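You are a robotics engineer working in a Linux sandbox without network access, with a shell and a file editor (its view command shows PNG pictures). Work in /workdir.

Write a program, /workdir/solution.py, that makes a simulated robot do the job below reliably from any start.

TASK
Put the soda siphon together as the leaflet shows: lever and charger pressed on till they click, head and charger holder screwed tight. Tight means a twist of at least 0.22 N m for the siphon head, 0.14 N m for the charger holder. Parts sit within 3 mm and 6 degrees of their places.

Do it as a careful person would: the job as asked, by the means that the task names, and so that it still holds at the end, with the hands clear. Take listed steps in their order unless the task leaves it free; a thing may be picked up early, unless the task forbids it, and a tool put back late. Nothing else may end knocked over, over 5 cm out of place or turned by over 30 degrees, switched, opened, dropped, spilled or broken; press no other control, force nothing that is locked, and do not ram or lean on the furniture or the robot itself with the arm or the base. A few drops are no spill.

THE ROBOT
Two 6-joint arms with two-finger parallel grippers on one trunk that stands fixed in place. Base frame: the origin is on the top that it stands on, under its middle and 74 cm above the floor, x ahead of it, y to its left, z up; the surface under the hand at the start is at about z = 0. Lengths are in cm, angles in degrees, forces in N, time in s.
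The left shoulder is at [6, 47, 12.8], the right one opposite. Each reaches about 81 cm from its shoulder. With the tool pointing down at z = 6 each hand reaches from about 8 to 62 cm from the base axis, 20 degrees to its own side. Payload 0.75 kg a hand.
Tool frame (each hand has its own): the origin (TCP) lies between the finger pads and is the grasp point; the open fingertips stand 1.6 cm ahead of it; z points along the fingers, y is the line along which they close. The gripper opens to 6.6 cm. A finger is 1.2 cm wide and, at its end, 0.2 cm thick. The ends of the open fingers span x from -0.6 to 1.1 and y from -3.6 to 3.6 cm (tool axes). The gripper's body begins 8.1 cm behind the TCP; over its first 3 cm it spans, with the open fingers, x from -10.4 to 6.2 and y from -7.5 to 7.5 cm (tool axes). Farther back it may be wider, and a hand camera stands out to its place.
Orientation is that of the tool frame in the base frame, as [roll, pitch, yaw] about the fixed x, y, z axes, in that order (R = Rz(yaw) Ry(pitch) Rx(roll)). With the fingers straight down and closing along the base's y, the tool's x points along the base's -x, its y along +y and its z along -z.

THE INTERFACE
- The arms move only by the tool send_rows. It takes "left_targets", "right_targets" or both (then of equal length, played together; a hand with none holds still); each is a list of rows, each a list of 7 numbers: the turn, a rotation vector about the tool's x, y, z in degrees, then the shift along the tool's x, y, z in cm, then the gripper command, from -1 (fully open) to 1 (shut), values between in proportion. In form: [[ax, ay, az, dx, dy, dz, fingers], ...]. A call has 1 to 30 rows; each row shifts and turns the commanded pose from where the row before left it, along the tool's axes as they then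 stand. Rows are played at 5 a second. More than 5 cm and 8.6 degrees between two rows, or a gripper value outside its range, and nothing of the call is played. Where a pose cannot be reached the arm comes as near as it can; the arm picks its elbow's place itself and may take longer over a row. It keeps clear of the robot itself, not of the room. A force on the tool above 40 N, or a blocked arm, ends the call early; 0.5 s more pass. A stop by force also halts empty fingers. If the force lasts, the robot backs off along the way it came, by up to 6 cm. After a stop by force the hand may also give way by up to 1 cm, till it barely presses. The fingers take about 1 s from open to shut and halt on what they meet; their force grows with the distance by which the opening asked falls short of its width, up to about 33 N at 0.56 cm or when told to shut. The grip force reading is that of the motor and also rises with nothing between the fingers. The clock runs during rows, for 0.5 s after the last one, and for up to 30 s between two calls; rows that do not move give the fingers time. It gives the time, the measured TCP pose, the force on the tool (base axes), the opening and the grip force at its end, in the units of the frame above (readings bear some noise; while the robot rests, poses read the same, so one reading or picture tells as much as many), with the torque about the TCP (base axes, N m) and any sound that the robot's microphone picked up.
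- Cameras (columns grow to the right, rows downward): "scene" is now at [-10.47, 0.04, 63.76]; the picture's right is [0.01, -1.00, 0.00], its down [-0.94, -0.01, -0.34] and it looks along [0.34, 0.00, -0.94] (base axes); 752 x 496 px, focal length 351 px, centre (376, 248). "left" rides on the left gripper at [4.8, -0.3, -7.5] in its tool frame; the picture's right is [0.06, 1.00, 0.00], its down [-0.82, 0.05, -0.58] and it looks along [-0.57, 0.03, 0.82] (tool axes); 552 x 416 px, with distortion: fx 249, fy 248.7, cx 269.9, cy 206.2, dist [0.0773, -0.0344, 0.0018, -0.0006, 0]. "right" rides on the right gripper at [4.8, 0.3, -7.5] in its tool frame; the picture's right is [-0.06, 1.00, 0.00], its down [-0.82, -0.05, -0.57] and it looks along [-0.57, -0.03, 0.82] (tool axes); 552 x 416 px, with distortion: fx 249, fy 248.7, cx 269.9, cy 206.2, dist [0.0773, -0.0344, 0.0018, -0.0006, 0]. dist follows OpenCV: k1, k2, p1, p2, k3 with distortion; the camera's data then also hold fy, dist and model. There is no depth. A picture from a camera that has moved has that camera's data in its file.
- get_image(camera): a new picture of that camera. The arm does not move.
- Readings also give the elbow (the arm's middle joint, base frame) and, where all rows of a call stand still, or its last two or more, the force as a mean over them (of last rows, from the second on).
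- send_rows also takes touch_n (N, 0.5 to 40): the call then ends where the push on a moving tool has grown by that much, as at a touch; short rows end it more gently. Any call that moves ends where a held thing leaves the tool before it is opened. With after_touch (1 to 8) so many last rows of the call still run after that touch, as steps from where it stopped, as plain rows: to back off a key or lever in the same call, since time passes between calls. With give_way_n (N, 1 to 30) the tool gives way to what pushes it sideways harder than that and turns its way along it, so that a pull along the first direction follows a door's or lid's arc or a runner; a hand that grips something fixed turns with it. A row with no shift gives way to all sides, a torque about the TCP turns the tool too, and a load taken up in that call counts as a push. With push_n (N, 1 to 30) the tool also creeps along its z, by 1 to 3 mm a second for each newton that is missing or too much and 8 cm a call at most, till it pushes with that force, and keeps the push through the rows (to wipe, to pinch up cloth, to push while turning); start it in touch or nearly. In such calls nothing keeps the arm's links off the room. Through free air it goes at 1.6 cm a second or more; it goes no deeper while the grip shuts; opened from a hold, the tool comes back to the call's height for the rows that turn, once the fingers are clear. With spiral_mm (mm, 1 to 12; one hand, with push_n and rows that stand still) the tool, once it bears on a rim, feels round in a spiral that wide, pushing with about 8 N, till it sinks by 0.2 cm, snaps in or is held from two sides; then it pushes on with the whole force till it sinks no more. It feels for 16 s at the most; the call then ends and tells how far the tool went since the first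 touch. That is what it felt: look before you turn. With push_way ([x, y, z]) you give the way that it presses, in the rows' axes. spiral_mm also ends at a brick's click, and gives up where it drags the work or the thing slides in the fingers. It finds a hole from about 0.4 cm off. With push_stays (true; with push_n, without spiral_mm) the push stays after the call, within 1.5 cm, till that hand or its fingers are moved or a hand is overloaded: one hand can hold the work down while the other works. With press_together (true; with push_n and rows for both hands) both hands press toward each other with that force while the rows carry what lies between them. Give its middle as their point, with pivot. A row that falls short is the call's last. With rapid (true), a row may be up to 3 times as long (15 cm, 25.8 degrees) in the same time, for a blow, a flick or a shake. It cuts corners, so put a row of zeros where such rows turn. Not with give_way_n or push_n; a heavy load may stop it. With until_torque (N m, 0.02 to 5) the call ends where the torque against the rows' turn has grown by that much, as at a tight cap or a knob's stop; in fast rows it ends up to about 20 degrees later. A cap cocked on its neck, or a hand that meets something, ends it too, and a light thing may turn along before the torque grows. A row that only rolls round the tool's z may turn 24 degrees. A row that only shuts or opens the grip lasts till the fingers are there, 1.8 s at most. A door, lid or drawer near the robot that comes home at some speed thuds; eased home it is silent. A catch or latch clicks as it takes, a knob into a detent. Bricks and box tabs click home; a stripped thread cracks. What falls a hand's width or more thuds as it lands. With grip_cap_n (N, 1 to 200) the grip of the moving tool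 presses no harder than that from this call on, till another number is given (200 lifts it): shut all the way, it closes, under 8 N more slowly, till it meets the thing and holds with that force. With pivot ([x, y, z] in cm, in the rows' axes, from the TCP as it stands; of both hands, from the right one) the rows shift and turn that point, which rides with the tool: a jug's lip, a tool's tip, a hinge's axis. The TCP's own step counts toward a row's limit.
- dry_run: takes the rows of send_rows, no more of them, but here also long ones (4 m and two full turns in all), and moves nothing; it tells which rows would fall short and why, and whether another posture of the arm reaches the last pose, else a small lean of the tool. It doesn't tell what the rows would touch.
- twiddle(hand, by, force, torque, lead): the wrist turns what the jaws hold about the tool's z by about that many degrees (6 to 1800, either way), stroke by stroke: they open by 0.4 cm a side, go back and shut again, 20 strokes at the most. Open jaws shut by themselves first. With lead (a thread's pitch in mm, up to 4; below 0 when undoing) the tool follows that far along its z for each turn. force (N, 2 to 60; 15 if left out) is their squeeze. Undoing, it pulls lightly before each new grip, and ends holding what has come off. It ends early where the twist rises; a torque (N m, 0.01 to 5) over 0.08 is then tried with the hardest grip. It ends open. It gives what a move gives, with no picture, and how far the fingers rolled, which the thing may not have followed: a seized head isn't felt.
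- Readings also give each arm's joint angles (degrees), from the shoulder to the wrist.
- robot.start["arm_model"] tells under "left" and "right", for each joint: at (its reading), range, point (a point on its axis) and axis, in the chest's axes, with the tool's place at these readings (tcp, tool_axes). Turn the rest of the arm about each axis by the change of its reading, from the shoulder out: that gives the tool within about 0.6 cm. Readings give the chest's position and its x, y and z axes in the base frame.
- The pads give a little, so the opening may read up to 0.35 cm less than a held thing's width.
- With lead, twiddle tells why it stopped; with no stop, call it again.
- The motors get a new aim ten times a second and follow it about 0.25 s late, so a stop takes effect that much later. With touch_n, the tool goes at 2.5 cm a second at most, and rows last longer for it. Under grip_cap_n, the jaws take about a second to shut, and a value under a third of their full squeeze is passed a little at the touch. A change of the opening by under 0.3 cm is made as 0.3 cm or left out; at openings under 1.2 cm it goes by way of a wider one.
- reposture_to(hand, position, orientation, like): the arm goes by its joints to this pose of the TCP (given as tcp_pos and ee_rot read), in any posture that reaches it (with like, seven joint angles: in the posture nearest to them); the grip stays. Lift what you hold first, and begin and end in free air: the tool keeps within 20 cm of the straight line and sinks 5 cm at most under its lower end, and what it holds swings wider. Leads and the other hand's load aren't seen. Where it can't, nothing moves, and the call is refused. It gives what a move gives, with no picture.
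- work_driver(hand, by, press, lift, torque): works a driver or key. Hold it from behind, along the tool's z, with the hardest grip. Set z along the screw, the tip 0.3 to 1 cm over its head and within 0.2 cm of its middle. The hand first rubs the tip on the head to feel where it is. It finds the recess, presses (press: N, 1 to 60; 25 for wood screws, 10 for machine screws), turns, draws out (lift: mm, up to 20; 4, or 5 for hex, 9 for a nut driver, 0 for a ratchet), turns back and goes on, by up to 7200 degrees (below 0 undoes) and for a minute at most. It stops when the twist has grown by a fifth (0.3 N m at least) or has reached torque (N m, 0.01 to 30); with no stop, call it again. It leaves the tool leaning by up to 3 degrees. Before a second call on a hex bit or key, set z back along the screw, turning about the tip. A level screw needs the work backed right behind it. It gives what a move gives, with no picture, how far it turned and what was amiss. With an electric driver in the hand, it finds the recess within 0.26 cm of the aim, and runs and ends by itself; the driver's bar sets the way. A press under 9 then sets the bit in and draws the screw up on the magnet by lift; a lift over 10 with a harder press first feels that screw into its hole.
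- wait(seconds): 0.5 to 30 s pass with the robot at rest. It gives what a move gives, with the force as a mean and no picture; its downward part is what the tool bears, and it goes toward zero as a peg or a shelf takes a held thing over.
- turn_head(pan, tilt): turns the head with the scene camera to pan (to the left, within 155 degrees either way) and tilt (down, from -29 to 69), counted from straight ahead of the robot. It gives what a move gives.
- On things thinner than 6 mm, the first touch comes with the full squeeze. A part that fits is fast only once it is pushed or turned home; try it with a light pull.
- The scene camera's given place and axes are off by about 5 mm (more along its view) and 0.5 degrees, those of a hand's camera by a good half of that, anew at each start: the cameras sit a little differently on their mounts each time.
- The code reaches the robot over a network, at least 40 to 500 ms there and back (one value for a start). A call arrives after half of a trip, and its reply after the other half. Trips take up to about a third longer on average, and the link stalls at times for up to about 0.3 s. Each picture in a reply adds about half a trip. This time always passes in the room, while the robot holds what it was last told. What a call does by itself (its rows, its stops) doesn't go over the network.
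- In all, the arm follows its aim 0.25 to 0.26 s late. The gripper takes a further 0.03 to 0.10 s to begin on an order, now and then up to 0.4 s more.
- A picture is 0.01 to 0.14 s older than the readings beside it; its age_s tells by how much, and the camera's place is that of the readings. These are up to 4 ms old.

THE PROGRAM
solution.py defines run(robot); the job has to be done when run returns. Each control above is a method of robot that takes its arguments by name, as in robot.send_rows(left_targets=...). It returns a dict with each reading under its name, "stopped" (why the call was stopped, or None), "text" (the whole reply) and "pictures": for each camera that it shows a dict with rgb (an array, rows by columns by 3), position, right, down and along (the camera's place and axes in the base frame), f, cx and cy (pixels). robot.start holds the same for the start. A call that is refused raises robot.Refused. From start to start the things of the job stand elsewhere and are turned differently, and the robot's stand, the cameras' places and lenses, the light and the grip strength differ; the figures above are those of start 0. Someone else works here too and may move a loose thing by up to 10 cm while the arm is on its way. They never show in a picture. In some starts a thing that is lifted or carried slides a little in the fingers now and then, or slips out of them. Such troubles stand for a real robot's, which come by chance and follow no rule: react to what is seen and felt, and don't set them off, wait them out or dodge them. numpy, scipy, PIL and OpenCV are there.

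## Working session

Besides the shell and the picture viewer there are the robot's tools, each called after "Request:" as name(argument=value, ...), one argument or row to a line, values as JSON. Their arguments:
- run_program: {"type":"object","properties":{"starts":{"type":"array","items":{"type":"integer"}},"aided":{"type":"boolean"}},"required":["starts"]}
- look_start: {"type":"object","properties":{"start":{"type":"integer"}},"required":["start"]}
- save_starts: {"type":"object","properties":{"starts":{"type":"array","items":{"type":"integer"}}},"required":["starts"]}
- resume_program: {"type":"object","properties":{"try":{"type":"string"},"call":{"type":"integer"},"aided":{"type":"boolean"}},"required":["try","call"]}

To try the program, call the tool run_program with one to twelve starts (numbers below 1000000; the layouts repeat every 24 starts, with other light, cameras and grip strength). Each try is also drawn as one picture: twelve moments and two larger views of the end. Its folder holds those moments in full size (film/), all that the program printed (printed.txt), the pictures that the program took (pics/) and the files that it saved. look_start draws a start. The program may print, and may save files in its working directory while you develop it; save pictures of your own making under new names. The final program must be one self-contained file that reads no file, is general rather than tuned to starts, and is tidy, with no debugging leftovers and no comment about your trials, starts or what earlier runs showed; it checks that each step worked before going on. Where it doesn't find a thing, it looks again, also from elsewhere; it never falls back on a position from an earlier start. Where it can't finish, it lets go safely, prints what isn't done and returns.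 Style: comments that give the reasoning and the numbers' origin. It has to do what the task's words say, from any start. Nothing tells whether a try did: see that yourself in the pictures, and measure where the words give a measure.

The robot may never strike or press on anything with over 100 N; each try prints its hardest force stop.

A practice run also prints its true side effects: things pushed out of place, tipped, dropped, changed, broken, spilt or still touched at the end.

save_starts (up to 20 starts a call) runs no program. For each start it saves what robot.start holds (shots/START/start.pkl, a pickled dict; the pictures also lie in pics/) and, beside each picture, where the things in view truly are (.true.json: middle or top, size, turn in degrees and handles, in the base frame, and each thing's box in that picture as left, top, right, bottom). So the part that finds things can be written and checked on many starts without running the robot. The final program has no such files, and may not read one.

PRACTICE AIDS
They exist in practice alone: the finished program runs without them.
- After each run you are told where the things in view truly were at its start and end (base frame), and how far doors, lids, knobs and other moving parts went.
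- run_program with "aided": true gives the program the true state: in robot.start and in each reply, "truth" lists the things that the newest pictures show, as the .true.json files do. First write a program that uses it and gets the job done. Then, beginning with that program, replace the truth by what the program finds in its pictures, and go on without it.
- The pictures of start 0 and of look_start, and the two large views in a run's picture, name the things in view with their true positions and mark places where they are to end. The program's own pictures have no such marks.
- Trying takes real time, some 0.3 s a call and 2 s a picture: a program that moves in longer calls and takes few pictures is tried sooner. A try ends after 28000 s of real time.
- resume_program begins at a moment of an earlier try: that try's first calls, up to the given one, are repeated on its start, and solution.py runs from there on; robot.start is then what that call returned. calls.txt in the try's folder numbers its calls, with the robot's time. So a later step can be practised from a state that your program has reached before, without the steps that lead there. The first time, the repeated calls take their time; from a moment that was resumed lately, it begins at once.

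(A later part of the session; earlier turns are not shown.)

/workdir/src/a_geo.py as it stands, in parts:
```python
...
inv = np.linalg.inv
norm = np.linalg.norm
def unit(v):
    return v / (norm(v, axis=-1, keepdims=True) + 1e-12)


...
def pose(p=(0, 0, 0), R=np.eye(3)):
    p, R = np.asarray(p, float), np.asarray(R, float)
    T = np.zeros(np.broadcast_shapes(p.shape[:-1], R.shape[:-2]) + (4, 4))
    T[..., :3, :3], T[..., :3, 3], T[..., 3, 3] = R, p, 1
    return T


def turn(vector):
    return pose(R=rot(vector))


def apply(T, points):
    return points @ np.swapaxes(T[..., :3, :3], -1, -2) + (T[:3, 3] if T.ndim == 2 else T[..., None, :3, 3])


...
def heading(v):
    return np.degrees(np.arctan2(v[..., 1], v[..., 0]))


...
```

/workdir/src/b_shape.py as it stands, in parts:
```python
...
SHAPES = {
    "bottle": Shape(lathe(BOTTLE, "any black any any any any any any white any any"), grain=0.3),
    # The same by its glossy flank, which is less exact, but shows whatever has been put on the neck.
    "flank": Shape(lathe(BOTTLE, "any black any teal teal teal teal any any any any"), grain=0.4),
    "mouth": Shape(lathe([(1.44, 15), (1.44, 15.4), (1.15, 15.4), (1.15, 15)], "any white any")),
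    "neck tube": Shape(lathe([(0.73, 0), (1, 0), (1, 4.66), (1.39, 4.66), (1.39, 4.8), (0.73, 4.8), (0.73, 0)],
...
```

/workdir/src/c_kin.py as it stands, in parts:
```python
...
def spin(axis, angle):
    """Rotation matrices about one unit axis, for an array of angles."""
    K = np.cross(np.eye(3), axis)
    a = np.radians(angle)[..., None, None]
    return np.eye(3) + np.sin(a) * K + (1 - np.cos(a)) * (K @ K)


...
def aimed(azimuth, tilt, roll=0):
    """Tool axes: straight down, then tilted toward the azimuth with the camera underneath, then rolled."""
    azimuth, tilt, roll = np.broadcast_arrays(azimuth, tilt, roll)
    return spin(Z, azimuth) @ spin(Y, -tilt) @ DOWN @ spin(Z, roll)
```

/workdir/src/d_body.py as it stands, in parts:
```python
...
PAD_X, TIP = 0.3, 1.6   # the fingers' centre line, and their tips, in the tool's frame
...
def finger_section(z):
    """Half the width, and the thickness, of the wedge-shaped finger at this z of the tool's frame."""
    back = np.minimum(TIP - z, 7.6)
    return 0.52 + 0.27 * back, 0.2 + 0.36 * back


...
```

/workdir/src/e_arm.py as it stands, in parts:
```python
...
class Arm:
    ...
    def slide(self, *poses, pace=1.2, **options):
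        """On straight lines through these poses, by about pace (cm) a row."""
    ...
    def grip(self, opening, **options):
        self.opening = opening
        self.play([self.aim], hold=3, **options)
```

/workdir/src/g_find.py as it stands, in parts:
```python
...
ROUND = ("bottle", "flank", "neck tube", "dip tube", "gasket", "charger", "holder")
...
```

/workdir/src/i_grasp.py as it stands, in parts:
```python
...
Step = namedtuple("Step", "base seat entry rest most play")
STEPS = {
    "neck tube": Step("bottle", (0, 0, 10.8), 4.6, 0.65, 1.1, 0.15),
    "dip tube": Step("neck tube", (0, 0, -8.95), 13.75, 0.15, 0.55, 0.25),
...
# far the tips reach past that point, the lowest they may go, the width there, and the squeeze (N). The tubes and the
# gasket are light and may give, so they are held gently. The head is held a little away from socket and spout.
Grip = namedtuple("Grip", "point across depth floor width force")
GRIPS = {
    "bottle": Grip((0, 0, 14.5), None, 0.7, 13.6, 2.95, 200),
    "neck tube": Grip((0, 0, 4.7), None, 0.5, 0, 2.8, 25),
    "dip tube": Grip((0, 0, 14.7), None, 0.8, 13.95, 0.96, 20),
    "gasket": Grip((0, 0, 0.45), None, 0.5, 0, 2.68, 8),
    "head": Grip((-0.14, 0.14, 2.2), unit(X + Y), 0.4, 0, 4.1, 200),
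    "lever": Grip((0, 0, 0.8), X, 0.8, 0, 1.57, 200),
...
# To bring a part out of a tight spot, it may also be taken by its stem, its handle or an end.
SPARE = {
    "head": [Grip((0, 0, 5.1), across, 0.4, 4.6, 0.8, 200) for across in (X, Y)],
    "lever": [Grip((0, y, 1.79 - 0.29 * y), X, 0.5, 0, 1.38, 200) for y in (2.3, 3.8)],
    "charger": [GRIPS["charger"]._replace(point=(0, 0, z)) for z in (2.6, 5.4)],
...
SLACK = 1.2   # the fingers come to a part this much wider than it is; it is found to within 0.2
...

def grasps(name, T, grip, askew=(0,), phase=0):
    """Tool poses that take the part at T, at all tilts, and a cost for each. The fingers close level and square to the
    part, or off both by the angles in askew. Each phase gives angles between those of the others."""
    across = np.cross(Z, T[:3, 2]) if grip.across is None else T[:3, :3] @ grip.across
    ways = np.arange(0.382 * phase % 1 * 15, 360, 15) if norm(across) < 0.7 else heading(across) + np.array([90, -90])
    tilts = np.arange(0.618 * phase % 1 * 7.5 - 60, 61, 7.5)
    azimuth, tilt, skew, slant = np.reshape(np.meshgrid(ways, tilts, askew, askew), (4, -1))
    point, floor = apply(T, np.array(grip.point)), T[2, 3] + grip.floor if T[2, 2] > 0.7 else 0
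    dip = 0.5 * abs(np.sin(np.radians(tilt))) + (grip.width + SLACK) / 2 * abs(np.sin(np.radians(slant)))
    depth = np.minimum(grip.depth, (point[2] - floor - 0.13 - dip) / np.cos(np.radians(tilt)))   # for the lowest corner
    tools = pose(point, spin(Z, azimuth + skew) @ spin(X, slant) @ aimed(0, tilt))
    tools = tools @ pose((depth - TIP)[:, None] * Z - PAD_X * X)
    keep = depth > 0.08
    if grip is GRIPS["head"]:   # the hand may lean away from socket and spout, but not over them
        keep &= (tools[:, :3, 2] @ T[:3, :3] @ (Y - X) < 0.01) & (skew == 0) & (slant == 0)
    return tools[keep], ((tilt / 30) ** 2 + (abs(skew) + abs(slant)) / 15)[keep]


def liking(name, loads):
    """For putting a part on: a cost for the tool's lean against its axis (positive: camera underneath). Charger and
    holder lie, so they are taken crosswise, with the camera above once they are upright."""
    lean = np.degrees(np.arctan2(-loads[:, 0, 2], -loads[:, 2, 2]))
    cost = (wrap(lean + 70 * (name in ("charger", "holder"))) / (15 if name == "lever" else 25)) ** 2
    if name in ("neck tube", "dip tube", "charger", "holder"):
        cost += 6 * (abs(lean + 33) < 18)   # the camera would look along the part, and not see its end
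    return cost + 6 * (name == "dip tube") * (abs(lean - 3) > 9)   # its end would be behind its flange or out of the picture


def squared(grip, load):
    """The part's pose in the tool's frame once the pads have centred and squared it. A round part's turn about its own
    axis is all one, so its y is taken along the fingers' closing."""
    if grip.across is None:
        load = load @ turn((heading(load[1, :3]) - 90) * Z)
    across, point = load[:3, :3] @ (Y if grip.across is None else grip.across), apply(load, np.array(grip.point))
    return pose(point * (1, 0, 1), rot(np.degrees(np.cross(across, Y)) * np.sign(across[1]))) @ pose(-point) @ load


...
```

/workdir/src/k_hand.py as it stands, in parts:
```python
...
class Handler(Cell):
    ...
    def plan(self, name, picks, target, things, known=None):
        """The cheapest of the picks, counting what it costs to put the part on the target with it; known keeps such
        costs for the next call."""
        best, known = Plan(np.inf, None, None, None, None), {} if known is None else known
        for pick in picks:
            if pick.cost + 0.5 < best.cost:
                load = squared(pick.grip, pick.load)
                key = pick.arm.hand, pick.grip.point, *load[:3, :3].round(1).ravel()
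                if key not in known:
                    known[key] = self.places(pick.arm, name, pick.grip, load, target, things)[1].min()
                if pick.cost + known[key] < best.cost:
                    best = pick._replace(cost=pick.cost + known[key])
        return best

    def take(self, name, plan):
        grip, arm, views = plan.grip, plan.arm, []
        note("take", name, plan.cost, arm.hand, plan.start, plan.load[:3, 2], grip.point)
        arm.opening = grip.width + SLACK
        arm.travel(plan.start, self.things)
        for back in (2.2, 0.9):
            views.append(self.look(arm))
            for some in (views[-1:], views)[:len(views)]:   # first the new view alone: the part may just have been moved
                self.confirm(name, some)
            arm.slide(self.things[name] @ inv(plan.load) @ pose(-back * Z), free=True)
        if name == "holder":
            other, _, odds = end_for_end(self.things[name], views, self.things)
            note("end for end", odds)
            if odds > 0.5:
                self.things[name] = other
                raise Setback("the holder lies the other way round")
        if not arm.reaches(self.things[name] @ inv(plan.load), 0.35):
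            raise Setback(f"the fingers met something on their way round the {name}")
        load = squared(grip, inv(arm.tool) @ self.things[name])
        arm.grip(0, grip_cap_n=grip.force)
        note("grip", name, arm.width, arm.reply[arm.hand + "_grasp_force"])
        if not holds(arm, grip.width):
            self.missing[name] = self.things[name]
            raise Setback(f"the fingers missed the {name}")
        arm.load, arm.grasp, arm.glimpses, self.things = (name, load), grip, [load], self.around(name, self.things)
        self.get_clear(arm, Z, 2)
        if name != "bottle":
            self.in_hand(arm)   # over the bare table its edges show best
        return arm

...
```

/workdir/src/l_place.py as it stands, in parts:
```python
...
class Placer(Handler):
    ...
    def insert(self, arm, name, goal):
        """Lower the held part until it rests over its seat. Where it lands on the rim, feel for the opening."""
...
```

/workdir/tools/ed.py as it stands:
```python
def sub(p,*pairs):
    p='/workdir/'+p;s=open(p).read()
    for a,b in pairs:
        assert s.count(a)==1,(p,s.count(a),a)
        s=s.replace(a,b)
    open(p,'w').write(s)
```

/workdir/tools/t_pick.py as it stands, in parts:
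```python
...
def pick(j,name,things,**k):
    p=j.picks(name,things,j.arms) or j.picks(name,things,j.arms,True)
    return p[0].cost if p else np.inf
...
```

```bash
cd /workdir && for r in 046_start155 046_start143 039_start61 043_start130 037_start24; do echo == $r; grep -n " take \|SETBACK\|move bottle" runs/$r/log.txt | sed 's/  */ /g' | cut -c1-110 | awk '{printf "%s | ", substr($0,1,42)} END{print ""}'; done; grep -l "^107 in hand dip tube 0.62" runs/04*/log.txt; echo; for f in runs/0{39,4*}_*/log.txt; do grep "in hand" $f | python3 -c "
import sys,re
o=[]
for l in sys.stdin:
    n=[float(x) for x in re.findall(r'-?\d+\.?\d*',l)]
    if len(n)>=16 and (n[3]>max(n[2]+.15,.5) or abs(n[6])>.2): o.append('%s %s dz %.2f/%.2f'%(l.split()[0],l.split()[3],n[6],n[12]))
if o: print('$f'.split('/')[1],'; '.join(o))
"; done
```

```text
== 046_start155
48: 55 move bottle 27.99 [ 3.6 13.2 0. ] | 49: 55 take bottle 0.80 left [ 68.23 21.77 | 62: 71 SETBACK the left arm was stopped: s | 90: 84 move bottle 29.77 [ 3.6 13.2 0. ] | 91: 84 take bottle 0.78 left [70.08 20.86  | 105:106 take neck tube 2.43 left [ 37.56 - | 107:108 SETBACK the neck tube is not where | 120:119 take neck tube 8.65 left [ 55.2 -4 | 159:159 take dip tube 1.44 left [ 74.46 -9 | 195:196 take gasket 1.70 left [ 60.24 15.3 | 243:230 take head 3.06 left [74.3 40.03 61 | 255:245 SETBACK the left arm was stopped:  | 263:309 SETBACK the head is nowhere to be  | 271:370 SETBACK the head is nowhere to be  | 279:431 SETBACK the head is nowhere to be  | 287:492 SETBACK the head is nowhere to be  | 295:553 SETBACK the head is nowhere to be  | 303:614 SETBACK the head is nowhere to be  | 
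== 046_start143
48: 55 move bottle 31.46 [14.4 6. 0. ] | 49: 55 take bottle 0.97 right [ 76.56 -49. | 63: 78 take neck tube 2.28 left [ 46.72 -1 | 65: 80 SETBACK the neck tube is not where  | 77: 91 take neck tube 10.29 left [ 67.57 - | 151:179 SETBACK the neck tube does not go  | 170:197 take neck tube 3.75 left [72.99 35 | 254:294 SETBACK the neck tube does not go  | 351:392 take dip tube 1.97 left [ 88.59 -1 | 387:430 take gasket 2.30 left [ 61.8 15.21 | 439:468 move bottle 16.72 [ 26.4 -12. 0. ] | 440:468 take bottle 0.97 right [80.36 22.7 | 448:479 SETBACK the right arm was stopped: | 
== 039_start61
46: 55 take neck tube 2.30 left [ 99.14 -2 | 84: 95 take dip tube 2.39 left [ 61.05 -4. | 119:133 take gasket 1.71 left [76.24 37.23 | 168:169 take head 2.09 right [ 67.93 -21.0 | 309:350 take lever 2.73 left [90.6 40.99 5 | 362:415 take charger 2.26 left [87.04 34.5 | 416:486 take holder 2.72 right [108.67 -15 | 560:658 SETBACK the left arm was stopped:  | 566:665 SETBACK the left arm cannot reach  | 592:692 SETBACK the left arm was stopped:  | 598:699 SETBACK the bottle is not where it | 604:767 SETBACK the bottle is nowhere to b | 610:826 SETBACK the bottle is nowhere to b | 616:885 SETBACK the bottle is nowhere to b | 
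== 043_start130
48: 55 move bottle 30.16 [14.4 7.2 0. ] | 49: 55 take bottle 1.16 right [ 68.1 -23.1 | 62: 77 take neck tube 2.30 left [ 81.19 -7 | 102:117 take dip tube 1.77 left [ 56.28 -1 | 140:156 take gasket 1.63 left [ 23.39 -9.9 | 191:193 take head 1.65 left [ 62.32 22.29  | 202:206 SETBACK the left arm was stopped:  | 210:269 SETBACK the head is nowhere to be  | 218:330 SETBACK the head is nowhere to be  | 226:391 SETBACK the head is nowhere to be  | 234:452 SETBACK the head is nowhere to be  | 242:513 SETBACK the head is nowhere to be  | 250:574 SETBACK the head is nowhere to be  | 
== 037_start24
46: 55 move bottle 39.09 [ 3.6 12. 0. ] | 47: 55 take bottle 1.67 right [ 67.99 -43. | 58: 76 take neck tube 2.74 left [113.22 -2 | 98:120 take dip tube 1.42 left [ 72.69 -32 | 134:158 take gasket 1.82 left [ 76.49 12.8 | 142:168 SETBACK the fingers missed the gas | 154:182 take gasket 2.09 left [73.62 18.93 | 202:217 take head 5.34 left [ 87.54 43.56  | 241:264 SETBACK the fingers are not round  | 263:287 SETBACK the fingers are not round  | 287:312 SETBACK the fingers are not round  | 289:313 SETBACK the right arm was stopped: | 306:331 SETBACK the bottle is not where it | 317:349 SETBACK the fingers met something  | 327:358 SETBACK the fingers met something  | 
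runs/042_start123/log.txt

039_start28 166 gasket dz 0.23/0.02; 202 head dz -0.24/0.00
039_start30 501 holder dz 0.24/-0.04; 503 holder dz -0.06/-0.18
039_start50 158 dip dz 0.60/-0.08
039_start58 166 gasket dz 0.23/0.02; 424 charger dz -0.03/0.21
039_start59 93 neck dz 0.26/0.06; 181 gasket dz -0.03/-0.35; 381 lever dz 0.35/-0.02; 422 lever dz 0.38/0.32; 426 lever dz -0.32/0.85; 454 lever dz 0.24/0.20
039_start60 106 dip dz -0.62/-0.40; 170 gasket dz -0.05/-0.31; 210 head dz -0.02/-0.03; 560 holder dz 0.10/-0.14
039_start61 145 gasket dz 0.21/0.01; 365 lever dz -0.22/-0.00; 367 lever dz 0.21/-0.22; 503 holder dz 0.07/0.13
039_start62 106 neck dz 0.01/0.34; 131 dip dz -0.71/-0.48; 201 gasket dz -0.03/-0.60; 584 holder dz 0.36/0.45; 587 holder dz -0.46/-0.00
039_start63 68 bottle dz 0.57/0.02; 159 gasket dz 0.22/0.04; 178 gasket dz -0.05/-0.22; 482 charger dz 0.25/0.12
041_start16 112 neck dz 0.02/-0.12; 545 holder dz 0.00/0.01
041_start17 130 neck dz -0.01/0.03
041_start19 112 neck dz -0.22/-0.03
041_start22 496 charger dz 0.22/-0.04
041_start23 90 neck dz -0.22/-0.11
041_start42 163 gasket dz -0.03/-0.20
041_start59 124 neck dz 0.00/-0.76; 172 neck dz -0.03/-0.70; 197 neck dz 0.01/-0.64; 207 neck dz -0.01/-0.81; 311 gasket dz -0.03/0.35; 325 gasket dz -0.04/-0.27; 665 holder dz -0.17/-0.28
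041_start61 507 holder dz 0.01/0.12
042_start121 566 lever dz -0.00/-0.35; 577 lever dz -0.01/0.00
042_start122 90 neck dz -0.22/-0.04; 212 head dz 0.00/0.01
042_start123 107 dip dz -0.04/1.13; 403 lever dz 0.02/0.34; 405 lever dz 0.26/0.00; 504 charger dz -0.02/0.17; 628 holder dz 0.01/0.15; 684 holder dz -0.02/0.59; 830 holder dz 0.31/0.00; 864 holder dz -0.06/0.11
042_start124 605 holder dz 0.00/-0.02
042_start126 177 gasket dz 0.00/-0.12
042_start127 137 neck dz 0.03/0.13; 164 dip dz -0.23/0.03; 235 gasket dz -0.04/-0.29; 256 head dz -0.16/-0.05
043_start131 99 neck dz -0.01/0.33; 156 neck dz 0.09/0.05; 248 gasket dz -0.06/-0.26; 605 holder dz 0.01/-0.07
043_start132 81 neck dz -0.34/-0.06; 92 neck dz 0.29/0.38; 124 neck dz -0.24/-0.15
043_start133 68 neck dz -0.25/-0.05; 220 neck dz 0.03/-0.17; 543 lever dz 0.00/0.02
043_start134 517 holder dz 0.01/-0.08
043_start135 434 lever dz -0.00/-0.34
043_start136 68 bottle dz 0.21/0.09; 184 gasket dz 0.03/0.25; 199 gasket dz -0.03/-0.23; 473 charger dz -0.01/0.20
043_start137 137 neck dz 0.00/-1.44
043_start138 158 neck dz 0.02/-0.77
044_start130 291 neck dz -0.00/0.05
046_start141 210 head dz 0.04/-0.05
046_start143 183 neck dz -0.00/-0.48; 228 neck dz 0.02/-0.13; 238 neck dz 0.01/-0.06; 266 neck dz 0.04/-0.20; 277 neck dz -0.01/-0.08; 300 neck dz 0.02/-0.32; 314 neck dz 0.02/-0.24; 325 neck dz 0.01/-0.14; 336 neck dz -0.06/-0.30; 355 neck dz -0.07/-0.21
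046_start157 185 head dz 0.02/0.33
046_start161 123 neck dz -0.24/-0.90; 337 head dz 0.00/-0.00; 472 lever dz 0.01/0.13
046_start162 170 gasket dz -0.01/-0.25; 483 charger dz -0.00/0.06
```

```bash
cd /workdir && cat tools/ed.py; cat src/f_view.py; grep -h " held " runs/046*/log.txt | head -8
```

```text
def sub(p,*pairs):
    p='/workdir/'+p;s=open(p).read()
    for a,b in pairs:
        assert s.count(a)==1,(p,s.count(a),a)
        s=s.replace(a,b)
    open(p,'w').write(s)


# ---------------------------------------------------------------- pictures

def ramp(value, zero, one):
    return np.clip((value - zero) / (one - zero), 0, 1)


def sample(image, pixels):
    pixels = pixels.astype(np.float32)
    flat = pixels.reshape(-1, 2)
    flat = np.r_[flat, np.zeros((-len(flat) % 256, 2), np.float32)].reshape(-1, 256, 2)
    if not flat.size:
        return np.zeros(pixels.shape[:-1] + image.shape[2:], np.float32)
    out = cv2.remap(image, flat, None, cv2.INTER_LINEAR, borderMode=cv2.BORDER_REPLICATE)
    return out.reshape((-1,) + image.shape[2:])[:pixels.size // 2].reshape(pixels.shape[:-1] + image.shape[2:])


def given_pose(picture):
    axes = Rotation.from_matrix(np.array([picture["right"], picture["down"], picture["along"]]).T)
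    return pose(picture["position"], axes.as_matrix())


class View:
    """A picture with its lens, its place (camera), and what of the robot was in the way when it was taken."""

    def __init__(self, picture, arms=(), arm=None):
        self.rgb, self.given, self.arm = picture["rgb"], given_pose(picture), arm
        self.camera = self.given
        self.focal = np.array([picture["f"], picture.get("fy", picture["f"])])
        self.centre = np.array([picture["cx"], picture["cy"]]) - 0.5   # counted from the first pixel's middle
        self.lens = np.array(picture.get("dist", np.zeros(5)), float)
        self.tool = self.fingers = self.wood = None
        self.maps, self.held = {}, []   # held: shape and pose of a part in the fingers, which hides what is behind it
        if arm:
            # The camera's given place lies a millimetre off the arm's reading, by which the arm is steered.
            self.q = arm.q
            self.fingers = Shape(*(finger_shape(arm.width, side, 0.12) for side in (1, -1)), grain=9)
            self.locate()
        self.spheres = np.concatenate([np.zeros((0, 4))] + [a.spheres()[len(HAND) * (a is arm):] for a in arms]
                                      + [a.finger_spheres() for a in arms if a is not arm])

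    def locate(self):
        self.tool, self.camera = self.arm.links(self.q)[6], self.arm.camera(self.q)

    @property
    def eye(self):
        return self.camera[:3, 3]

    def project(self, points):
        local = (points - self.eye) @ self.camera[:3, :3]
        x, y = np.moveaxis(local[..., :2] / np.maximum(local[..., 2:], 0.01), -1, 0)
        k1, k2, p1, p2, k3 = self.lens
        rr = np.minimum(x * x + y * y, 2.6)  # the lens model holds only inside the picture
        radial = 1 + rr * (k1 + rr * (k2 + rr * k3))
        bent = [x * radial + 2 * p1 * x * y + p2 * (rr + 2 * x * x), y * radial + p1 * (rr + 2 * y * y) + 2 * p2 * x * y]
        return np.stack(bent, -1) * self.focal + self.centre

    def bearings(self, pixels):
        """Unit rays through these pixels, in the camera's axes."""
        flat = ((pixels - self.centre) / self.focal).reshape(-1, 1, 2)
        flat = cv2.undistortPointsIter(flat, np.eye(3), self.lens, None, None, (3, 30, 1e-9)).reshape(-1, 2)
        return unit(np.c_[flat, np.ones(len(flat))])

    def sees(self, points, things=()):
        """Which points are in the picture, and hidden neither by the robot nor by things (name, pose)."""
        pixels = self.project(points)
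        seen = ((pixels > 3) & (pixels < np.array(self.rgb.shape[1::-1]) - 4)).all(1)
        seen &= (points - self.eye) @ self.camera[:3, 2] > 1
        seen[seen] = ~blocked(STAND, self.spheres, self.eye, points[seen])
        screens = [(SHAPES[name], T) for name, T in things] + self.held + [(self.fingers, self.tool)] * bool(self.arm)
        for shape, T in screens:
            local, eye = apply(inv(T), points), apply(inv(T), self.eye)
            near = seen & (norm(np.cross(unit(local - eye), shape.centre - eye), axis=1) < shape.radius)
            if near.any():
                seen[near] = ~shape.hides(eye, local[near])
        return seen

    def table_colours(self):
        """Colours from the middle of the table, which is mostly bare wood."""
        points = np.mgrid[2:23, -32:33, 0:1].reshape(3, -1).T * 1.0
        return sample(self.rgb, self.project(points[self.sees(points)]))

    def paint(self, name):
        """How much each pixel looks like this paint (0 to 255). Colours are taken as log ratios to the bare wood,
        which cancels the camera's brightness and cast: a neutral surface has warm = -0.28 and yellow = -0.44."""
        if name not in self.maps:
            r, g, b = np.log((self.rgb + np.float32(8)) / (self.wood + 8).astype(np.float32)).transpose(2, 0, 1)
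            light, warm, yellow = g, r - g, g - b
            neutral = -warm - yellow
            self.maps[name] = np.uint8(255 * {
                "black": lambda: np.maximum(ramp((r + g) / 2, -0.6, -1.25) * ramp(abs(warm), 0.9, 0.6),
                                            0.8 / 255 * self.paint("grey")),  # its sheen
                "red": lambda: ramp(warm, 0.25, 0.7),
                "teal": lambda: ramp(warm, -0.4, -0.9),
                "gold": lambda: ramp(yellow - 2 * warm, 0.12, 0.5) * ramp(yellow, -0.05, 0.15) * ramp(light, -1.2, -0.6),
                "white": lambda: ramp(neutral, 0.25, 0.6) * ramp(light, -0.5, 0.0) * ramp(warm, -0.9, -0.6),
                "paper": lambda: ramp(neutral, 0.2, 0.45) * ramp(light, -0.4, 0.0),
                "pale": lambda: ramp(neutral, 0.1, 0.45) * ramp(light, -1.0, -0.5) * ramp(warm, -0.75, -0.45),
                "grey": lambda: ramp(neutral, 0.35, 0.8) * ramp(light, 0.15, -0.15) * ramp(light, -1.5, -1.0)
                * ramp(warm, -0.9, -0.6),
                "birch": lambda: ramp(light - warm, 0.05, 0.3) * ramp(neutral, 0.5, 0.35) * ramp(yellow, 0.35, 0.2),
                "wood": lambda: ramp(abs(warm), 0.16, 0.08) * ramp(abs(yellow - 0.08), 0.3, 0.2) * ramp(light, -0.9, -0.6),
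            }[name]())
        return self.maps[name]

    def amount(self, name, pixels):
        """How much of this paint there is at these pixels (0 to 1)."""
        return sample(self.paint(name), pixels) / np.float32(255)

    def outline(self, shape, T, things=()):
        """The shape's visible edges at pose T: points, pixels, outward normals, lengths in pixels, and paints."""
        mid, run, out, inner, outer = shape.outline(apply(inv(T), self.eye))
        flip = inner == "any"
        paints, out = np.where(flip, outer, inner), np.where(flip[:, None], -out, out)
        points = apply(T, mid)
        keep = (paints != "") & (paints != "any")
        keep[keep] = self.sees(points[keep], things)
        points, pixels = points[keep], self.project(points[keep])
        along = self.project(points + 0.1 * run[keep] @ T[:3, :3].T) - pixels
        normals = unit(along[:, ::-1] * (1, -1))
        normals *= np.sign((normals * (self.project(points + 0.02 * out[keep] @ T[:3, :3].T) - pixels)).sum(1))[:, None]
        return points, pixels, normals, np.minimum(10 * norm(along, axis=1), 6), paints[keep]

    def contrast(self, pixels, normals, paints, depth=1.5):
        """How much more of its paint lies just inside each edge than just outside (pixels: edges, ..., 2)."""
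        out = np.zeros(pixels.shape[:-1])
        step = depth * normals.reshape((-1,) + (1,) * (pixels.ndim - 2) + (2,))
        for name in set(paints):
            k = paints == name
            out[k] = self.amount(name, pixels[k] - step[k]) - self.amount(name, pixels[k] + step[k])
        return out

    def edges(self, pixels, normals, paints, reach):
        """Along each normal: how far off the likeliest true edge is, in pixels, and how sure that is (0 to 1)."""
        offsets = np.arange(-np.ceil(reach) - 1, np.ceil(reach) + 1.1, 0.5)
        line = pixels[:, None] + offsets[:, None] * normals[:, None]
        colours = sample(cv2.GaussianBlur(self.rgb.astype(np.float32), (0, 0), 0.6), line)
        slope = norm(colours[:, 2:] - colours[:, :-2], axis=2)
        before, here, after, offsets = slope[:, :-2], slope[:, 1:-1], slope[:, 2:], offsets[2:-2]
        sure = ramp(self.contrast(line[:, 2:-2], normals, paints), 0.03, 0.4) * ramp(here, 2, 9)
        merit = sure * np.sqrt(here) * (here >= before) * (here > after) * np.exp(-(offsets / reach) ** 2)
        i, k = np.arange(len(pixels)), merit.argmax(1)
        bulge = (before - after)[i, k] / np.minimum((before - 2 * here + after)[i, k], -1e-6)
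        return offsets[k] + 0.25 * np.clip(bulge, -1, 1), sure[i, k] * (merit[i, k] > 0)


def imagined(view, tool):
    """The view's outlook if the tool were at that pose."""
    other, step = copy.copy(view), tool @ inv(view.tool)
    other.tool, other.camera, other.held = tool, step @ view.camera, [(shape, step @ T) for shape, T in view.held]
    return other


TRIALS = np.r_[np.zeros((1, 6)), np.random.default_rng(0).normal(size=(1500, 6))]


def fit(shape, start, views, spread_, things=(), frame=None, trust=1.0):
    """The pose near start at which the shape's edges lie on those in the pictures, and the share that does.
    spread_ is how far it may have shifted and turned, along and about the axes of frame; trust weighs each view."""
    frame = pose(start[:3, 3]) if frame is None else frame
    pivot, axes, spread_ = frame[:3, 3], frame[:3, :3], np.array(spread_, float)
    x, found, total = np.zeros(6), 0.0, 0.0

    def moved():
        return frame @ pose(x[:3], rot(x[3:])) @ inv(frame) @ start

    def outlines():
        """Each view's edges, and how their pixels move with x."""
        for view in views:
            points, pixels, normals, length, paints = view.outline(shape, moved(), things)
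            if len(points) > 3:
                slope = np.stack([view.project(points + 0.01 * a) - pixels for a in np.eye(3)], -1) * 100
                lever = (points - pivot - axes @ x[:3])[:, None]
                flow = np.concatenate([slope @ axes, np.radians(np.cross(lever, slope) @ axes)], -1)
                yield view, pixels, normals, length, paints, flow

    for scale in (1, 0.3):  # first by trial, since the nearest edge need not be the right one
        steps = (scale * spread_ * TRIALS).astype(np.float32)
        merit = -0.5 * (((x + steps) / spread_) ** 2).sum(1)
        for view, pixels, normals, length, paints, flow in outlines():
            k = slice(None, None, len(pixels) // 50 + 1)
            tried = pixels[k, None] + steps @ flow[k].transpose(0, 2, 1)
            merit += 0.6 * trust * k.step * length[k] @ view.contrast(tried, normals[k], paints[k], 1 + scale)
        x = x + steps[merit.argmax()]
    # A seventh unknown is how far blur has moved all edges outward (some 0.4 px), which would pass for nearness.
    for span in (4, 2.5, 1.5, 1.5):
        H, pull, found, total = np.diag(np.r_[spread_, 0.4] ** -2), np.r_[-x / spread_ ** 2, 0], 0.0, 0.0
        for view, pixels, normals, length, paints, flow in outlines():
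            off, sure = view.edges(pixels, normals, paints, span)
            J = np.c_[np.einsum("ni,nij->nj", normals, flow), np.ones(len(off))]
            weight = trust * length * sure / (1 + (2 * off / span) ** 2) / span ** 2
            H += J.T @ (J * weight[:, None])
            pull += J.T @ (weight * off)
            found += (length * sure * ramp(abs(off), 1.6, 0.6)).sum()
            total += length.sum()
        x = x + np.linalg.solve(H, pull)[:6]
    return moved(), found / (total + 15)


def on_leaflet(across, up):
    return np.array([(x, 0.5 * s, 0.866 * s) for x in across for s in up])


def find_leaflet(view):
    """The leaflet's pose: the one that covers the most paper and has bare wood before it and on both sides."""
    zones = [(on_leaflet(np.linspace(-20, 20, 9), (1, 4, 9, 16)), 2), (on_leaflet((-22.5, -24), (0, 3, 6, 9)), -1),
             (on_leaflet((22.5, 24), (0, 3, 6, 9)), -1), (on_leaflet(np.linspace(-21, 21, 12), (-1, -2)) * (1, 2, 0), -1)]
    paper = cv2.blur(view.paint("paper").astype(np.float32) - view.paint("wood"), (5, 5))

    def merits(grid):
        T, total = pose(grid * (1, 1, 0), spin(Z, grid[:, 2])), 0
        for points, weight in zones:
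            pixels = view.project(apply(T, points))
            total += weight * (sample(paper, pixels) * ((pixels > 0) & (pixels < paper.shape[::-1])).all(-1)).mean(1)
        return total

    def best(grid):
        return grid[np.concatenate([merits(part) for part in np.array_split(grid, 20)]).argmax()]

    grid = np.mgrid[-40:51:2, -40:41:2, -180:180:6].reshape(3, -1).T * 1.0
    grid = grid[(spin(Z, grid[:, 2])[:, :2, 1] * grid[:, :2]).sum(1) > 4]  # it faces the robot
    for step in (0.7, 0.25):
        grid = best(grid) + np.mgrid[-4:5, -4:5, -4:5].reshape(3, -1).T * (step, step, 2.5 * step)
    x, y, yaw = best(grid)
    return fit(SHAPES["leaflet"], pose((x, y, 0), rot(yaw * Z)), [view], (1, 1, 0.01, 0.1, 0.1, 2))
248 held 6.16 30.80
431 held 6.13 30.70
477 held 6.13 31.10
575 held 6.16 30.80
242 held 5.97 33.20
417 held 5.97 33.10
490 held 5.99 32.80
616 held 5.97 32.80
```

```bash
cd /workdir && cat src/a_geo.py | sed -n 1,66p; cat tools/mock.py
```

```text
import copy
import re
from collections import namedtuple

import cv2
import numpy as np
from scipy.sparse.csgraph import dijkstra
from scipy.spatial.transform import Rotation

# ---------------------------------------------------------------- geometry
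# Lengths are in cm and angles in degrees; a pose is a 4 x 4 matrix.

X, Y, Z = np.eye(3)
SIDE = {"left": 1, "right": -1}
OTHER = {"left": "right", "right": "left"}
inv = np.linalg.inv
norm = np.linalg.norm


def unit(v):
    return v / (norm(v, axis=-1, keepdims=True) + 1e-12)


def rot(vector):
    return Rotation.from_rotvec(np.radians(vector)).as_matrix()


def rotvec(R):
    return np.degrees(Rotation.from_matrix(R).as_rotvec())


def pose(p=(0, 0, 0), R=np.eye(3)):
    p, R = np.asarray(p, float), np.asarray(R, float)
    T = np.zeros(np.broadcast_shapes(p.shape[:-1], R.shape[:-2]) + (4, 4))
    T[..., :3, :3], T[..., :3, 3], T[..., 3, 3] = R, p, 1
    return T


def turn(vector):
    return pose(R=rot(vector))


def apply(T, points):
    return points @ np.swapaxes(T[..., :3, :3], -1, -2) + (T[:3, 3] if T.ndim == 2 else T[..., None, :3, 3])


def nudge(T, step):
    """T shifted by step[:3] and turned about its own origin by step[3:], both in the outer axes."""
    return pose(T[:3, 3] + step[:3], rot(step[3:]) @ T[:3, :3])


def gap(A, B):
    """The step that nudges A onto B."""
    return np.r_[B[:3, 3] - A[:3, 3], rotvec(B[:3, :3] @ A[:3, :3].T)]


def wrap(angle):
    return (angle + 180) % 360 - 180


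def heading(v):
    return np.degrees(np.arctan2(v[..., 1], v[..., 0]))


def angle_between(a, b):
    return np.degrees(np.arccos(np.clip((unit(a) * unit(b)).sum(-1), -1, 1)))
"""kinematic stand-in for the robot: checks rows, plays them ideally"""
from lib import *
class Mock:
    class Refused(Exception): pass
    def __init__(s,start,verbose=False):
        s.start=start;s.t=0;s.n=0;s.q={h:np.delete(start[h+'_joint angles'],2) for h in SIDE};s.w={h:6.6 for h in SIDE}
        s.A={h:type('A',(),{'hand':h}) for h in SIDE}
        s.qc={h:s.q[h]+Arm.lag(s.A[h],s.q[h],0) for h in SIDE};s.cmd={h:forward(s.qc[h],h) for h in SIDE};s.trace=[];s.pics=0
        s.job=None;s.last=None;s.on={h:None for h in SIDE};s.togo={'head':1100+360*np.random.rand(),'holder':1065};s.pushes=0;s.twist=0
    def reply(s,**more):
        r={'stopped':None,'text':'','time':s.t}
        for h in SIDE:
            q=s.q[h];T=forward(q,h);axes,links=lever_arms(q,h)
            eff=((0,.3,0,0,0,0)-(s.qc[h]-q-Arm.lag(s.A[h],q,0)))/COMPLIANCE
            w=np.linalg.lstsq(np.c_[np.cross(axes,links[4,:3,3]-links[:6,:3,3])/100,axes],eff,rcond=None)[0]
            if s.on[h] in s.togo and s.on[h] in s.job.fitted: w[5]=.08+max(0,-s.togo[s.on[h]])*.05*(abs(s.qc[h][5]-q[5])>.1)
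            r.update({h+'_tcp_pos':list(T[:3,3]),h+'_ee_rot':list(Rotation.from_matrix(T[:3,:3]).as_euler('xyz',degrees=True)),h+'_joint angles':list(np.insert(q,2,0)),h+'_gripper_width':s.w[h],h+'_torque':list(w[3:]),h+'_force':list(w[:3]),h+'_grasp_force':0})
        r.update(more);return r
    def send_rows(s,**k):
        s.n+=1
        for h in SIDE:
            rows=k.get(h+'_targets')
            if not rows: continue
            assert len(rows)<=30
            s.t+=1
            for r in rows:
                assert norm(r[:3])<=8.6 and norm(r[3:6])<=5 and abs(r[6])<=1,r
                s.cmd[h]=s.cmd[h]@pose(r[3:6],rot(r[:3]));c=[backward(s.cmd[h],h,b) for b in(1,-1)];q=min(c,key=lambda q:abs(q-s.qc[h]).max())
                old=s.q[h];s.t+=.2
                if abs(q[4])>3: assert abs(q-s.qc[h]).max()<30,(h,q,s.qc[h]);s.qc[h]=q
                lag=lambda sl:Arm.lag(s.A[h],s.qc[h],sl)
                if not(s.pushes and abs(q-old).max()<12): s.q[h]=np.clip(s.q[h],s.qc[h]-lag(1),s.qc[h]-lag(-1))
                want=(1-r[6])*3.3
                if want>.1: s.on[h]=None
                elif s.job and s.w[h]>.1 and not s.on[h]:
                    p=forward(s.q[h],h)[:3,3]
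                    d={n:distance(placed(n,T),p[None])[0] for n,T in s.job.things.items() if n in GRIPS and not(n in s.job.fitted[:-1])}
                    n=min(d,key=d.get)
                    if d['bottle']<.3 and s.w[h]>4.4 and p[2]<11 or (d['bottle']<1.2 and abs(s.w[h]-GRIPS['bottle'].width-SLACK)<.05): n='bottle'
                    if d[n]<1.3: s.on[h]=n;s.w[h]=6 if n=='bottle' and p[2]<11 else (s.last.width if s.last and n not in s.job.fitted else GRIPS[n].width)-.1
                if not s.on[h]: s.w[h]=want
                if s.job: s.check(h)
                if s.on[h] in s.togo and s.on[h] in s.job.fitted:
                    s.togo[s.on[h]]+=SIDE[h]*(s.q[h][5]-old[5])
                    if 'until_torque' in k and s.togo[s.on[h]]<-1: return s.reply(stopped='the torque grew')
        return s.reply()
    def check(s,h): pass
    def turn_head(s,**k): return s.reply()
    def wait(s,**k): return s.reply()
    def get_image(s,camera):
        s.pics+=1;p=dict(s.start['pictures'][camera])
        if camera!='scene':
            T=forward(s.q[camera],camera)@inv(forward(np.delete(s.start[camera+'_joint angles'],2),camera))@given_pose(p);p.update(position=T[:3,3],right=T[:3,0],down=T[:3,1],along=T[:3,2])
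        return {'pictures':{camera:p}}
```

```bash
cd /workdir && cp -r src bak/src_047pre && python3 - <<'E'
import sys;sys.path.insert(0,'tools')
from ed import sub
sub('src/i_grasp.py',
('"neck tube": Step("bottle", (0, 0, 10.8), 4.6, 0.65, 1.1, 0.15),','"neck tube": Step("bottle", (0, 0, 10.8), 4.6, 0.95, 1.35, 0.15),'),
('''# gasket are light and may give, so they are held gently. The head is held a little away from socket and spout.''',
'''# gasket are light and may give, so they are held gently. All are held as deep as they allow, since they may slide.'''),
('Grip((0, 0, 14.5), None, 0.7, 13.6, 2.95, 200)','Grip((0, 0, 10.2), None, 1.2, 0, 6.1, 200)'),
('Grip((0, 0, 4.7), None, 0.5, 0, 2.8, 25)','Grip((0, 0, 4.7), None, 0.8, 0, 2.8, 25)'),
('Grip((-0.14, 0.14, 2.2), unit(X + Y), 0.4, 0, 4.1, 200)','Grip((0, 0, 1.5), None, 0.9, 0, 4.1, 200)'),
('''SPARE = {
''','''SPARE = {
    "neck tube": [Grip((0, 0, 2.3), None, 0.7, 0, 2, 15)],
'''),
('''def grasps(name, T, grip''','''def fouled(name, grip, loads):
    """Whether, with the part at these poses in the tool's frame, some of it stands out to where the fingers pass."""
    x, y, z = np.moveaxis(apply(loads, SHAPES[name].mid[::3]), -1, 0)
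    (half, thick), beyond = finger_section(z), abs(y) - grip.width / 2
    return ((z < TIP) & (abs(x - PAD_X) < half + 0.1) & (beyond > 0.15) & (beyond < SLACK / 2 + thick)).any(-1)


def grasps(name, T, grip'''),
('if norm(across) < 0.7 else','if norm(across) < 0.2 else'),
('''    tools = pose(point, spin(Z, azimuth + skew) @ spin(X, slant) @ aimed(0, tilt))
    tools = tools @ pose((depth - TIP)[:, None] * Z - PAD_X * X)
    keep = depth > 0.08
    if grip is GRIPS["head"]:   # the hand may lean away from socket and spout, but not over them
        keep &= (tools[:, :3, 2] @ T[:3, :3] @ (Y - X) < 0.01) & (skew == 0) & (slant == 0)
''','''    tools = pose(point, spin(Z, azimuth + skew) @ spin(X, slant) @ aimed(0, tilt))
    tools = tools @ pose((depth - TIP)[:, None] * Z - PAD_X * X)
    variants = len(askew) ** 2   # the pads square a part that they take askew, so the square grasp speaks for those
    keep = (depth > 0.08) & ~np.repeat(fouled(name, grip, inv(tools[::variants]) @ T), variants)
'''),
('''def squared(grip, load):''','''def squared(name, grip, load):'''),
('''    if grip.across is None:
        load = load @ turn((heading(load[1, :3]) - 90) * Z)
    across, point = load[:3, :3] @ (Y if grip.across is None else grip.across), apply(load, np.array(grip.point))
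''','''    if name in ROUND:
        load = load @ turn((heading(load[1, :3]) - 90) * Z)
    across = load[:3, :3] @ (unit(load[1, :3] * (1, 1, 0)) if grip.across is None else grip.across)
    point = apply(load, np.array(grip.point))
'''),
('(15 if name == "lever" else 25)','(15 if name in ("lever", "neck tube") else 25)'),
)
sub('src/k_hand.py',
('squared(pick.grip, pick.load)','squared(name, pick.grip, pick.load)'),
('squared(grip, inv(arm.tool)','squared(name, grip, inv(arm.tool)'),
)
E
grep -n "squared\|SLACK\|\.opening\b" src/*.py tools/*.py | grep -v "^src/i_grasp" | cut -c1-170; grep -n "def aimed" -A6 src/*.py
```

```text
src/e_arm.py:65:        self.opening = OPEN
src/e_arm.py:117:        fingers = finger_balls(max(self.width, self.opening) if opening is None else opening)
src/e_arm.py:185:                rows = np.c_[rotvec(steps[:, :3, :3]), steps[:, :3, 3], [1 - 2 * self.opening / OPEN] * count]
src/e_arm.py:323:        self.opening = opening
src/j_cell.py:61:        side, views, arm.opening = SIDE[arm.hand], [], OPEN
src/j_cell.py:201:        views, arm.opening = [], OPEN
src/k_hand.py:24:                                         opening=grip.width + SLACK, load=None, near=["table"])
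src/k_hand.py:42:                load = squared(name, pick.grip, pick.load)
src/k_hand.py:53:        arm.opening = grip.width + SLACK
src/k_hand.py:68:        load = squared(name, grip, inv(arm.tool) @ self.things[name])
src/l_place.py:57:            arm.opening = OPEN
src/m_fasten.py:28:        starts, costs = postures(arm, from_above(tools, 4), loose, opening=top.opening)
src/m_fasten.py:32:            room[k] = 5 * np.argmin(in_range(q) & (arm.clearance(q, loose, opening=top.opening) > 0.5)) - 5
src/m_fasten.py:39:        arm.opening = top.opening
src/m_fasten.py:47:        if top.opening:
src/m_fasten.py:58:        arm.grip(TOPS[name].opening)
src/n_job.py:31:                    arm.grip(min(arm.width + 1.2, OPEN) if arm.opening < arm.width - 0.3 else arm.opening, grip_cap_n=200)
tools/mock.py:39:                    if d['bottle']<.3 and s.w[h]>4.4 and p[2]<11 or (d['bottle']<1.2 and abs(s.w[h]-GRIPS['bottle'].width-SLACK)<.05): n='bottle'
tools/t_l6.py:14:        c=arm.clearance(q[k],job.around(name,job.things),opening=grip.width+SLACK,load=None,near=['table']).min()
tools/t_l6.py:15:        rigid=np.r_[finger_balls(grip.width+SLACK),HAND];T=chain(q[k,2],'left');d=distance(SHELL,apply(T[6],rigid[:,:3]))-rigid[:,3]
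tools/t_l6.py:22:    q=arm.joints(ways[k],1);rigid=np.r_[finger_balls(grip.width+SLACK),HAND];T=chain(q[2],'left');d=distance(SHELL,apply(T[6],rigid[:,:3]))-rigid[:,3]
tools/t_l6.py:23:    print(k,in_range(q),q[2].round(0),tools[k][:3,2],arm.clearance(q,job.around(name,job.things),opening=grip.width+SLACK,load=None,near=['table']),arm.c
tools/t_lever2.py:7:    L0=on_table('lever',things['lever'],V[:2],things)[0];load=squared(GRIPS['lever'],inv(tg)@L0)
tools/t_lever3.py:8:    L0=on_table('lever',things['lever'],V[:2],things)[0];load=squared(GRIPS['lever'],inv(tg)@L0)
tools/t_lever6.py:17:    L0,s0=on_table('lever',things['lever'],V[:2],things);load=squared(GRIPS['lever'],inv(tg)@L0)
tools/t_neck.py:20:    N=on_table('neck tube',job.things['neck tube'],[V[83],V[85]],job.things,.4)[0];arm.read(R.C[90][2]);load=squared(GRIPS['neck tube'],inv(arm.tool)@N
src/c_kin.py:90:def aimed(azimuth, tilt, roll=0):
src/c_kin.py-91-    """Tool axes: straight down, then tilted toward the azimuth with the camera underneath, then rolled."""
src/c_kin.py-92-    azimuth, tilt, roll = np.broadcast_arrays(azimuth, tilt, roll)
src/c_kin.py-93-    return spin(Z, azimuth) @ spin(Y, -tilt) @ DOWN @ spin(Z, roll)
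```

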